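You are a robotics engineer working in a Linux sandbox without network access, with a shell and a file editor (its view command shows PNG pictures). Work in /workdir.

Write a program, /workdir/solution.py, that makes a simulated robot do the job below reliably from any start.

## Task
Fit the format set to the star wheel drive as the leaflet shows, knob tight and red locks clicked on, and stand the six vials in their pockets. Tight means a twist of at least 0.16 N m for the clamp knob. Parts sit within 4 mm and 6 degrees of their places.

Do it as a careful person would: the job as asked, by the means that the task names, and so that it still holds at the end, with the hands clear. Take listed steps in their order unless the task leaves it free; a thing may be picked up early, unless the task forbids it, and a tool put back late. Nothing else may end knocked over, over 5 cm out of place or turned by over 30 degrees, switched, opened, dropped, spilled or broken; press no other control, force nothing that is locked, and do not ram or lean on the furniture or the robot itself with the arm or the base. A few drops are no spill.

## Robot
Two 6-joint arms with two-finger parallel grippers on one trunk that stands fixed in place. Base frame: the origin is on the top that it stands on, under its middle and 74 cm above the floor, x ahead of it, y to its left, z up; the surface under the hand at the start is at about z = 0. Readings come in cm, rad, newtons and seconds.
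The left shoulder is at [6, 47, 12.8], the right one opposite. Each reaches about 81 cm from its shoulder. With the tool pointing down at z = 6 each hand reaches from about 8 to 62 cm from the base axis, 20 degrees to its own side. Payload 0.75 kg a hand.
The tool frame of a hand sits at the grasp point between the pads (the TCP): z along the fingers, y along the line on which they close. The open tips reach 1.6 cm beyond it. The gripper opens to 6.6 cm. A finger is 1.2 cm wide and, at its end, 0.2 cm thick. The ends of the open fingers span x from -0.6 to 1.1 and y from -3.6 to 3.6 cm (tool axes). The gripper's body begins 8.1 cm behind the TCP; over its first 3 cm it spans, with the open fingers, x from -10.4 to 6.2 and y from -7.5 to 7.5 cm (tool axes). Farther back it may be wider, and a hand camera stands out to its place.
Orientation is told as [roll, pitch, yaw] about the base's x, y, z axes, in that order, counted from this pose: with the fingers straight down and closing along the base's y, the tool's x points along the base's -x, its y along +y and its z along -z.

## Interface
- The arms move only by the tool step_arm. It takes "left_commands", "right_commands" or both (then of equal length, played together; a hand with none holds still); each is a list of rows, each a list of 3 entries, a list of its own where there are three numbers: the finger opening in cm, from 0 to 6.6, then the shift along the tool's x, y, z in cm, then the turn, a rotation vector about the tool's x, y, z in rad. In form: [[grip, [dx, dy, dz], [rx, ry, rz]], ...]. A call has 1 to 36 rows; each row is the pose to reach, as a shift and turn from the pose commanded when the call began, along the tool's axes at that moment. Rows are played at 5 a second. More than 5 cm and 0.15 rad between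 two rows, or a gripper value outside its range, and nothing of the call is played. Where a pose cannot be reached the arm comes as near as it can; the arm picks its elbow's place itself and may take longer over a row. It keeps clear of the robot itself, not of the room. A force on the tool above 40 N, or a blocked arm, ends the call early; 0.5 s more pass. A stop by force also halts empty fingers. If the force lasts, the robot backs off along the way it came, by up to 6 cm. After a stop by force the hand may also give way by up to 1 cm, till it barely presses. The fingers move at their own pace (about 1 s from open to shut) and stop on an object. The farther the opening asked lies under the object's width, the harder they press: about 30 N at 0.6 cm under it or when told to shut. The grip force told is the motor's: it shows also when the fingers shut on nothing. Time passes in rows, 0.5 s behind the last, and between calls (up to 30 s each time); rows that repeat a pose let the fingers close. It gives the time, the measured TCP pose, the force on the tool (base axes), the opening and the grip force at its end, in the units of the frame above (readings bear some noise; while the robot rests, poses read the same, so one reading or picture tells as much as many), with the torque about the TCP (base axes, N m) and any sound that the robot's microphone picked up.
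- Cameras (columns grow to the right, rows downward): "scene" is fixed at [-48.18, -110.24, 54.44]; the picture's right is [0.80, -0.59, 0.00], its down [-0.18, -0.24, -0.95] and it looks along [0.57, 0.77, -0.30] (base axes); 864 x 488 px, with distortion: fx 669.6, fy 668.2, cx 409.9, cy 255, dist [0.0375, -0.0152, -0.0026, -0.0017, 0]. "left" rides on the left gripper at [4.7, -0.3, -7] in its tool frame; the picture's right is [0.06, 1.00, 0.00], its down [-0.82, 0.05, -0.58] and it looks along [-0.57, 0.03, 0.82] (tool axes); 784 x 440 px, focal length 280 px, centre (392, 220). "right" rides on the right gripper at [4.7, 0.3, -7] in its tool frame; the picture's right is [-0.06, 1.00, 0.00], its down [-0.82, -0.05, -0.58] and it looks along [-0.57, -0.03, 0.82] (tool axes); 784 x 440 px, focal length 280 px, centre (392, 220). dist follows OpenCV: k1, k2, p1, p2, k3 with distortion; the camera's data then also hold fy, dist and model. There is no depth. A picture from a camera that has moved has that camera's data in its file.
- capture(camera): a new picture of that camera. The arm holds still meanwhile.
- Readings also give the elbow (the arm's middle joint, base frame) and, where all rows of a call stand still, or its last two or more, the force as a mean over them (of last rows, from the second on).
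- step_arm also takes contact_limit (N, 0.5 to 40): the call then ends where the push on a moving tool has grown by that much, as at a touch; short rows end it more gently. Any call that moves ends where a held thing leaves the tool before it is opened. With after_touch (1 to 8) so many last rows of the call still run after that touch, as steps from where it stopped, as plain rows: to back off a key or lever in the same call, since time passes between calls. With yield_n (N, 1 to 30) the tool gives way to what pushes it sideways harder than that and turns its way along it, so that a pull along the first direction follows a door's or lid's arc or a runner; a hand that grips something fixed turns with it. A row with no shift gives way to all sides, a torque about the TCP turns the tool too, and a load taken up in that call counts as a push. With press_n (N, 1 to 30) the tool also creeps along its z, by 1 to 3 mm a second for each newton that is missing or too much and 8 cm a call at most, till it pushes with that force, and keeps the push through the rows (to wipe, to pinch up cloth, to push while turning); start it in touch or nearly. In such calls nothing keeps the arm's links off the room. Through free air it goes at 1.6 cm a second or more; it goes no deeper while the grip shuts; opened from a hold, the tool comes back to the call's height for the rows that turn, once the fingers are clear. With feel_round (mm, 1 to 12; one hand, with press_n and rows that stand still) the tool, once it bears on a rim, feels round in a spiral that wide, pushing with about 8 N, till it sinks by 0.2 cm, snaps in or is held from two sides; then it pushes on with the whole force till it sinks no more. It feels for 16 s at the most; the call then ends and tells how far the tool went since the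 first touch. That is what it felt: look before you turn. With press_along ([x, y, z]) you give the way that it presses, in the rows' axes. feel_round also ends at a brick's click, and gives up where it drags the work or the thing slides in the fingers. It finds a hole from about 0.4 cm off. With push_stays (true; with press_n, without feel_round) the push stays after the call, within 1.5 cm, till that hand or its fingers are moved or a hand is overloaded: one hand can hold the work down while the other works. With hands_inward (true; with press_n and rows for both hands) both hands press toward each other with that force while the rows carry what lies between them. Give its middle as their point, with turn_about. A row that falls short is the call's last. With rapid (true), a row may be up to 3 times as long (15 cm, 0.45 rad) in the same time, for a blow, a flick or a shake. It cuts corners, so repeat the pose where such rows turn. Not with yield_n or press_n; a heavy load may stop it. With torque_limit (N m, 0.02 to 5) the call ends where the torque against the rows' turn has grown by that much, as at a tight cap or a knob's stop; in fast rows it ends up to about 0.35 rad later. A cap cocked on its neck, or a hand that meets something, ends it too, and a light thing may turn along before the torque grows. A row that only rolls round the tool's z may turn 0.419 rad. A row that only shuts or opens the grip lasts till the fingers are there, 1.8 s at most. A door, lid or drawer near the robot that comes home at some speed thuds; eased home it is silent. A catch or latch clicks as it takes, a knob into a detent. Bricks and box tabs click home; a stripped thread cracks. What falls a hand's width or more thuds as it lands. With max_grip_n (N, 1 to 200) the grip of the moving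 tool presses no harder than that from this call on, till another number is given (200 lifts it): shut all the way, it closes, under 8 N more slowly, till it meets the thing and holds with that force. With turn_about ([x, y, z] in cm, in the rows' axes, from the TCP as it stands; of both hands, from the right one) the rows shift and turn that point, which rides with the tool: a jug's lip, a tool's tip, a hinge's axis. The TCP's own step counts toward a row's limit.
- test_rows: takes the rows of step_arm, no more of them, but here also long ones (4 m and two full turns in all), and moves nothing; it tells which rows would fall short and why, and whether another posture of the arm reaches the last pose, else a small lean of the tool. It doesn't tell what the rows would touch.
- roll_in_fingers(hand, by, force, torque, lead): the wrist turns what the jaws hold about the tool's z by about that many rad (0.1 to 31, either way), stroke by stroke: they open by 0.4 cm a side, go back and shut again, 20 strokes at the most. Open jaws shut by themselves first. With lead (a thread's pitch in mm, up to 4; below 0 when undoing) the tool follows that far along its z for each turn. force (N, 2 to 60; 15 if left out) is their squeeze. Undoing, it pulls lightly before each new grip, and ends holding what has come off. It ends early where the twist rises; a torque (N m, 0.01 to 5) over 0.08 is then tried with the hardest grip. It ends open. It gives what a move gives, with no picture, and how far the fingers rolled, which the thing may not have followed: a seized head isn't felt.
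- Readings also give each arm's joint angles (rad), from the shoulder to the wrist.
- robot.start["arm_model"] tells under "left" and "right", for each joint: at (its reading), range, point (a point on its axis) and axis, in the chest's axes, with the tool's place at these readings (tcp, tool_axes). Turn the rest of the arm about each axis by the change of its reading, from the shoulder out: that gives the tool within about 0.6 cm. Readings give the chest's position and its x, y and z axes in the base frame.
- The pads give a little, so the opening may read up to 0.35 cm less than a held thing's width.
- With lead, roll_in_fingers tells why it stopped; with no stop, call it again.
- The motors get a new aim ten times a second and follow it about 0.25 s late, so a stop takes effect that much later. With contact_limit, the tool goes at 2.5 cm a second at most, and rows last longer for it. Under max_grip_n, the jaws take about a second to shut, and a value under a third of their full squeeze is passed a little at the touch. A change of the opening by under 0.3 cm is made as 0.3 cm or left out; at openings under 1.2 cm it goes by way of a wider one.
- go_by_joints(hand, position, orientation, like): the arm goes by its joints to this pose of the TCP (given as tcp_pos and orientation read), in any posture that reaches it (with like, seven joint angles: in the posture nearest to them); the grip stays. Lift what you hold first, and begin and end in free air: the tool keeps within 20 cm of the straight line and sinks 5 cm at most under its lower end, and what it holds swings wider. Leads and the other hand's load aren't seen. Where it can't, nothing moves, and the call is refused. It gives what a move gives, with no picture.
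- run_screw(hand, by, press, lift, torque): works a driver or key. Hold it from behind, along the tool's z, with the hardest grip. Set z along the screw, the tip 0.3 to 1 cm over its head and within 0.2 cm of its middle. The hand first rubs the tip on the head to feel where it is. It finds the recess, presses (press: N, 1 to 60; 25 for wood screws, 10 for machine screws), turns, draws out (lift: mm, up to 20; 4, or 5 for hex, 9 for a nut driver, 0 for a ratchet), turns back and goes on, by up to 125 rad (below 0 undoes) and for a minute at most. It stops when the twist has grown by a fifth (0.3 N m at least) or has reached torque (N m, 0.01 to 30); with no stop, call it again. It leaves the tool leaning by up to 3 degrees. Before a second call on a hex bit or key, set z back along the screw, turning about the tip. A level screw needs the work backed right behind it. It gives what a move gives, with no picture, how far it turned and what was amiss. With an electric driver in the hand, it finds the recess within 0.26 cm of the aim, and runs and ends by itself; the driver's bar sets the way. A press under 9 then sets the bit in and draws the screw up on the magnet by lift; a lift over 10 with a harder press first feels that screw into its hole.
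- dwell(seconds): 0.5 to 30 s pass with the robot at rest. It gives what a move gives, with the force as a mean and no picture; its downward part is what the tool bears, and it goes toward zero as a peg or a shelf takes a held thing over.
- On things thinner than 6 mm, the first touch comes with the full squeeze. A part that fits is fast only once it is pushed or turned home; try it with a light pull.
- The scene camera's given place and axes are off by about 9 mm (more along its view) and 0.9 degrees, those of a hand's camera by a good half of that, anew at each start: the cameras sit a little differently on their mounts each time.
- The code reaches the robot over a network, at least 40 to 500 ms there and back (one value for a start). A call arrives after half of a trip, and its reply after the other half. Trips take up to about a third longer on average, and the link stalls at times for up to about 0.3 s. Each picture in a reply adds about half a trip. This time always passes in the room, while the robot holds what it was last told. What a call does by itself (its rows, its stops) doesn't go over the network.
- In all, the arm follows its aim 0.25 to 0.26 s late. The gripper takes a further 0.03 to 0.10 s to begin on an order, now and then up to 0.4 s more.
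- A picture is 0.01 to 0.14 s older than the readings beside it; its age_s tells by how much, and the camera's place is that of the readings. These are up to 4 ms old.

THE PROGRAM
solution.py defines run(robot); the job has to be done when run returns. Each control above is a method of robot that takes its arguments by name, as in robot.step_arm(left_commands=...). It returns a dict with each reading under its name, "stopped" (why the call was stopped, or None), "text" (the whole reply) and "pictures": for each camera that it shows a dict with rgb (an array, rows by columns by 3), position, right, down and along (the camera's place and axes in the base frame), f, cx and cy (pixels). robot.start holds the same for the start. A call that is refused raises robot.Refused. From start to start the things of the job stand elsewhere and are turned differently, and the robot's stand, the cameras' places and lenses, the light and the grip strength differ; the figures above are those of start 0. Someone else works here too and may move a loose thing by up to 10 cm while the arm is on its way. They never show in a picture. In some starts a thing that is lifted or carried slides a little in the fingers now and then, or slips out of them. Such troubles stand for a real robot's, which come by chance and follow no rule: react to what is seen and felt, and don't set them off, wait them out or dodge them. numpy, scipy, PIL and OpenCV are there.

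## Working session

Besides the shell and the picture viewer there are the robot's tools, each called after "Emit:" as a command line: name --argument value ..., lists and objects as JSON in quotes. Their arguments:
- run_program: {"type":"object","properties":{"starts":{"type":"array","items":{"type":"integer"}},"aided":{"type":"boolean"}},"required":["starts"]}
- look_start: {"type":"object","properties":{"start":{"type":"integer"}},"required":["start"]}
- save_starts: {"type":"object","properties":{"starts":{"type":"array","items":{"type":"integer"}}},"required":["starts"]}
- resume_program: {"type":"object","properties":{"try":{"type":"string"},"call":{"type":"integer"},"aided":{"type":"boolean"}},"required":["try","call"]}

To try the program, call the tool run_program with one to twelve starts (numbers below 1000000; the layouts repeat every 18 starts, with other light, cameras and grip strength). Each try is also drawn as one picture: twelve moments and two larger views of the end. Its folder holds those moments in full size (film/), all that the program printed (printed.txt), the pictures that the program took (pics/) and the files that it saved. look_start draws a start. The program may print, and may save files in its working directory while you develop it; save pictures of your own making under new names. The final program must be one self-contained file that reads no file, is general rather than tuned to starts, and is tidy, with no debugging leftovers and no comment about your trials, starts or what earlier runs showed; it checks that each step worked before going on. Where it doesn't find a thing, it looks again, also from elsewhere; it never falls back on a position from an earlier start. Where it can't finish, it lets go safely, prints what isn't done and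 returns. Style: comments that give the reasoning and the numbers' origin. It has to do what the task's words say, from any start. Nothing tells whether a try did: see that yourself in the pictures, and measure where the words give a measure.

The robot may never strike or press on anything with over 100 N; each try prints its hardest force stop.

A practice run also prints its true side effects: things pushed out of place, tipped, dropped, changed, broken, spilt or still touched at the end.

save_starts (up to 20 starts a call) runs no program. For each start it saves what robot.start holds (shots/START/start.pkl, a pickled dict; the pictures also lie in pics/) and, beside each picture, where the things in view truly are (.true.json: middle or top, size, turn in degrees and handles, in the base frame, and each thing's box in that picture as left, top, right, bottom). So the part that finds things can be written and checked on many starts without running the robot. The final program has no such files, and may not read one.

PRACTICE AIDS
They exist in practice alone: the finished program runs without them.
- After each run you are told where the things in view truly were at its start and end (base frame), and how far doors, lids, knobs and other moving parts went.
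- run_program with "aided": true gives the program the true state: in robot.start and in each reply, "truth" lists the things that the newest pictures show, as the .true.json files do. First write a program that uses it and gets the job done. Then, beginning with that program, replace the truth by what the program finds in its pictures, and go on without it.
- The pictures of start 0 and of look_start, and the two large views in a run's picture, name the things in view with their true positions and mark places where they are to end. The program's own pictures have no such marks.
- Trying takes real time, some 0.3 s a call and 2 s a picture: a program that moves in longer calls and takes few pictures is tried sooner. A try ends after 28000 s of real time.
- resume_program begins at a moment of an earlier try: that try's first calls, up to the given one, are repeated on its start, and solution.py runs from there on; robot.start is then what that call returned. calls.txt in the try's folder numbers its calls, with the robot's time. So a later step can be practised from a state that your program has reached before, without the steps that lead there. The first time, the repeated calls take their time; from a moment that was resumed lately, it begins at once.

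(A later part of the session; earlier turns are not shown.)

View /workdir/dev/stop323.png

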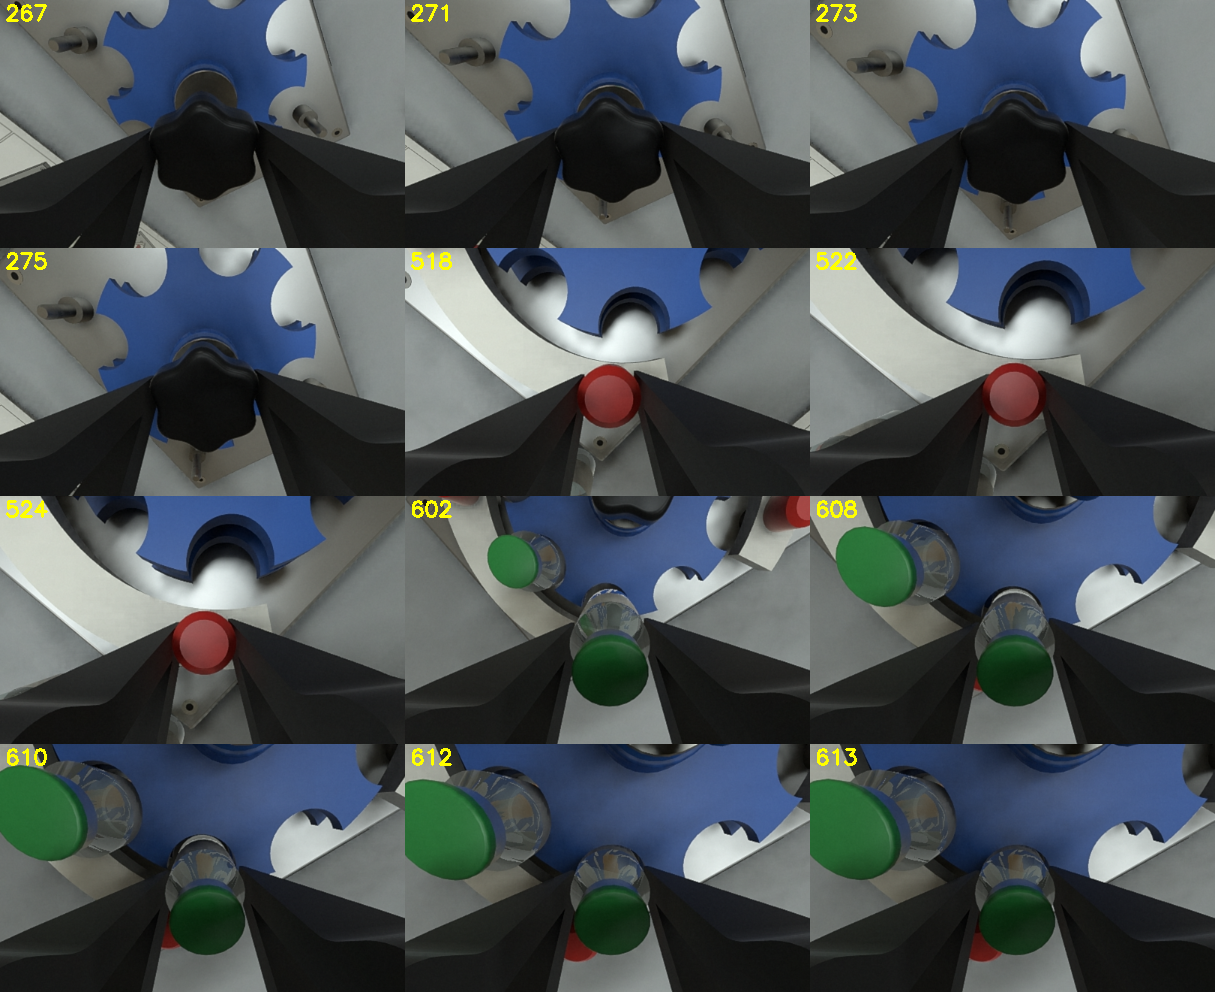

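```bash
cd /workdir && md5sum solution.py
```

```text
ba7cbe09df6063bbddb0952ac115970b  solution.py
```

Emit:
run_program --starts '[334,335]'

```text
start 334: the program ran to its end; ended at 1414 s after 659 calls; force stops 0; side effects: none; picture: runs/042_start334/film.png
truly, at the start (base frame, cm): bronze thrust ring middle [21.0, 42.1, 0.4], turned -12.0 degrees; thick steel washer middle [30.5, 53.5, 0.4], turned -69.0 degrees; star wheel middle [26.6, 26.9, 1.1], turned -138.0 degrees; star wheel middle [47.2, 28.5, 1.1], turned -110.0 degrees; curved guide middle [38.6, -32.5, 0.7], turned 105.0 degrees; curved guide middle [36.0, -16.9, 0.7], turned -86.0 degrees; test vial middle [25.0, -41.2, 3.9], turned 3.0 degrees; test vial middle [24.1, -3.6, 3.9], turned -26.0 degrees; test vial middle [17.1, -7.6, 3.9], turned -27.0 degrees; test vial middle [50.6, -20.5, 3.9], turned -54.0 degrees; test vial middle [65.0, -27.0, 3.9], turned 7.0 degrees; test vial middle [18.6, -18.9, 3.9], turned 21.0 degrees; clamp knob middle [35.7, 8.6, 2.8], turned -149.0 degrees; quick lock middle [48.8, -4.5, 1.1], turned -45.0 degrees; quick lock middle [22.4, 1.8, 1.1], turned -92.0 degrees; quick lock middle [50.0, 13.2, 1.1], turned -50.0 degrees
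truly, at the end (base frame, cm): thick steel washer middle [38.0, 6.0, 6.8], turned -83.0 degrees; star wheel middle [38.0, 6.0, 5.3], turned -90.0 degrees; star wheel middle [38.0, 6.1, 3.1], turned -90.0 degrees; curved guide middle [38.0, -1.6, 3.5], turned -89.0 degrees; curved guide middle [38.0, 13.5, 3.5], turned 90.0 degrees; test vial middle [33.5, 10.5, 5.1], turned 62.0 degrees; test vial middle [42.5, 10.6, 5.1], turned -57.0 degrees; test vial middle [37.9, 12.4, 5.1], turned -26.0 degrees; test vial middle [42.6, 1.6, 5.1], turned -33.0 degrees; test vial middle [33.5, 1.4, 5.1], turned 23.0 degrees; test vial middle [37.9, -0.2, 5.1], turned 26.0 degrees; clamp knob middle [38.0, 6.0, 8.9], turned 127.0 degrees; quick lock middle [32.2, 13.4, 5.3], turned 20.0 degrees; quick lock middle [32.2, -1.4, 5.3], turned -99.0 degrees; quick lock middle [43.8, 13.4, 5.3], turned 127.0 degrees; quick lock middle [43.8, -1.4, 5.3], turned 0.0 degrees
the format set is fitted

start 335: the program ran to its end; ended at 1383 s after 653 calls; force stops 0; side effects: none; picture: runs/042_start335/film.png
truly, at the start (base frame, cm): bronze thrust ring middle [43.3, 41.7, 0.4], turned -95.0 degrees; thick steel washer middle [24.3, 34.4, 0.4], turned 69.0 degrees; star wheel middle [28.2, 17.5, 1.1], turned 0.0 degrees; star wheel middle [47.2, 18.5, 1.1], turned -110.0 degrees; curved guide middle [30.2, -32.6, 0.7], turned -170.0 degrees; curved guide middle [56.0, -47.1, 0.7], turned -153.0 degrees; test vial middle [57.3, -33.0, 3.9], turned 87.0 degrees; test vial middle [19.5, -27.8, 3.9], turned -109.0 degrees; test vial middle [49.0, -10.3, 3.9], turned -108.0 degrees; test vial middle [39.9, -34.3, 3.9], turned -82.0 degrees; test vial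 middle [35.8, -48.0, 3.9], turned -91.0 degrees; test vial middle [19.4, -47.9, 3.9], turned 81.0 degrees; clamp knob middle [17.8, 16.2, 1.6], turned 100.0 degrees; quick lock middle [15.0, 6.8, 1.1], turned -130.0 degrees; quick lock middle [24.0, -16.5, 1.1], turned 165.0 degrees; quick lock middle [10.4, -12.7, 1.1], turned -23.0 degrees
truly, at the end (base frame, cm): thick steel washer middle [38.0, -4.0, 6.8], turned -39.0 degrees; star wheel middle [38.0, -4.0, 5.3], turned -91.0 degrees; star wheel middle [38.0, -4.0, 3.1], turned 179.0 degrees; curved guide middle [38.0, -11.6, 3.5], turned -90.0 degrees; curved guide middle [38.0, 3.7, 3.5], turned 90.0 degrees; test vial middle [38.0, 2.5, 5.1], turned 34.0 degrees; test vial middle [33.4, 0.7, 5.1], turned -19.0 degrees; test vial middle [42.6, 0.5, 5.1], turned -93.0 degrees; test vial middle [42.5, -8.5, 5.1], turned -6.0 degrees; test vial middle [38.0, -10.3, 5.1], turned -41.0 degrees; test vial middle [33.5, -8.5, 5.1], turned -60.0 degrees; clamp knob middle [38.0, -4.0, 8.9], turned 53.0 degrees; quick lock middle [32.2, 3.4, 5.3], turned -157.0 degrees; quick lock middle [32.2, -11.4, 5.3], turned 164.0 degrees; quick lock middle [43.8, 3.4, 5.3], turned -49.0 degrees; quick lock middle [43.8, -11.4, 5.3], turned -65.0 degrees
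guide: it is no longer under the hand
lock: it is not where it was
the format set is fitted
```

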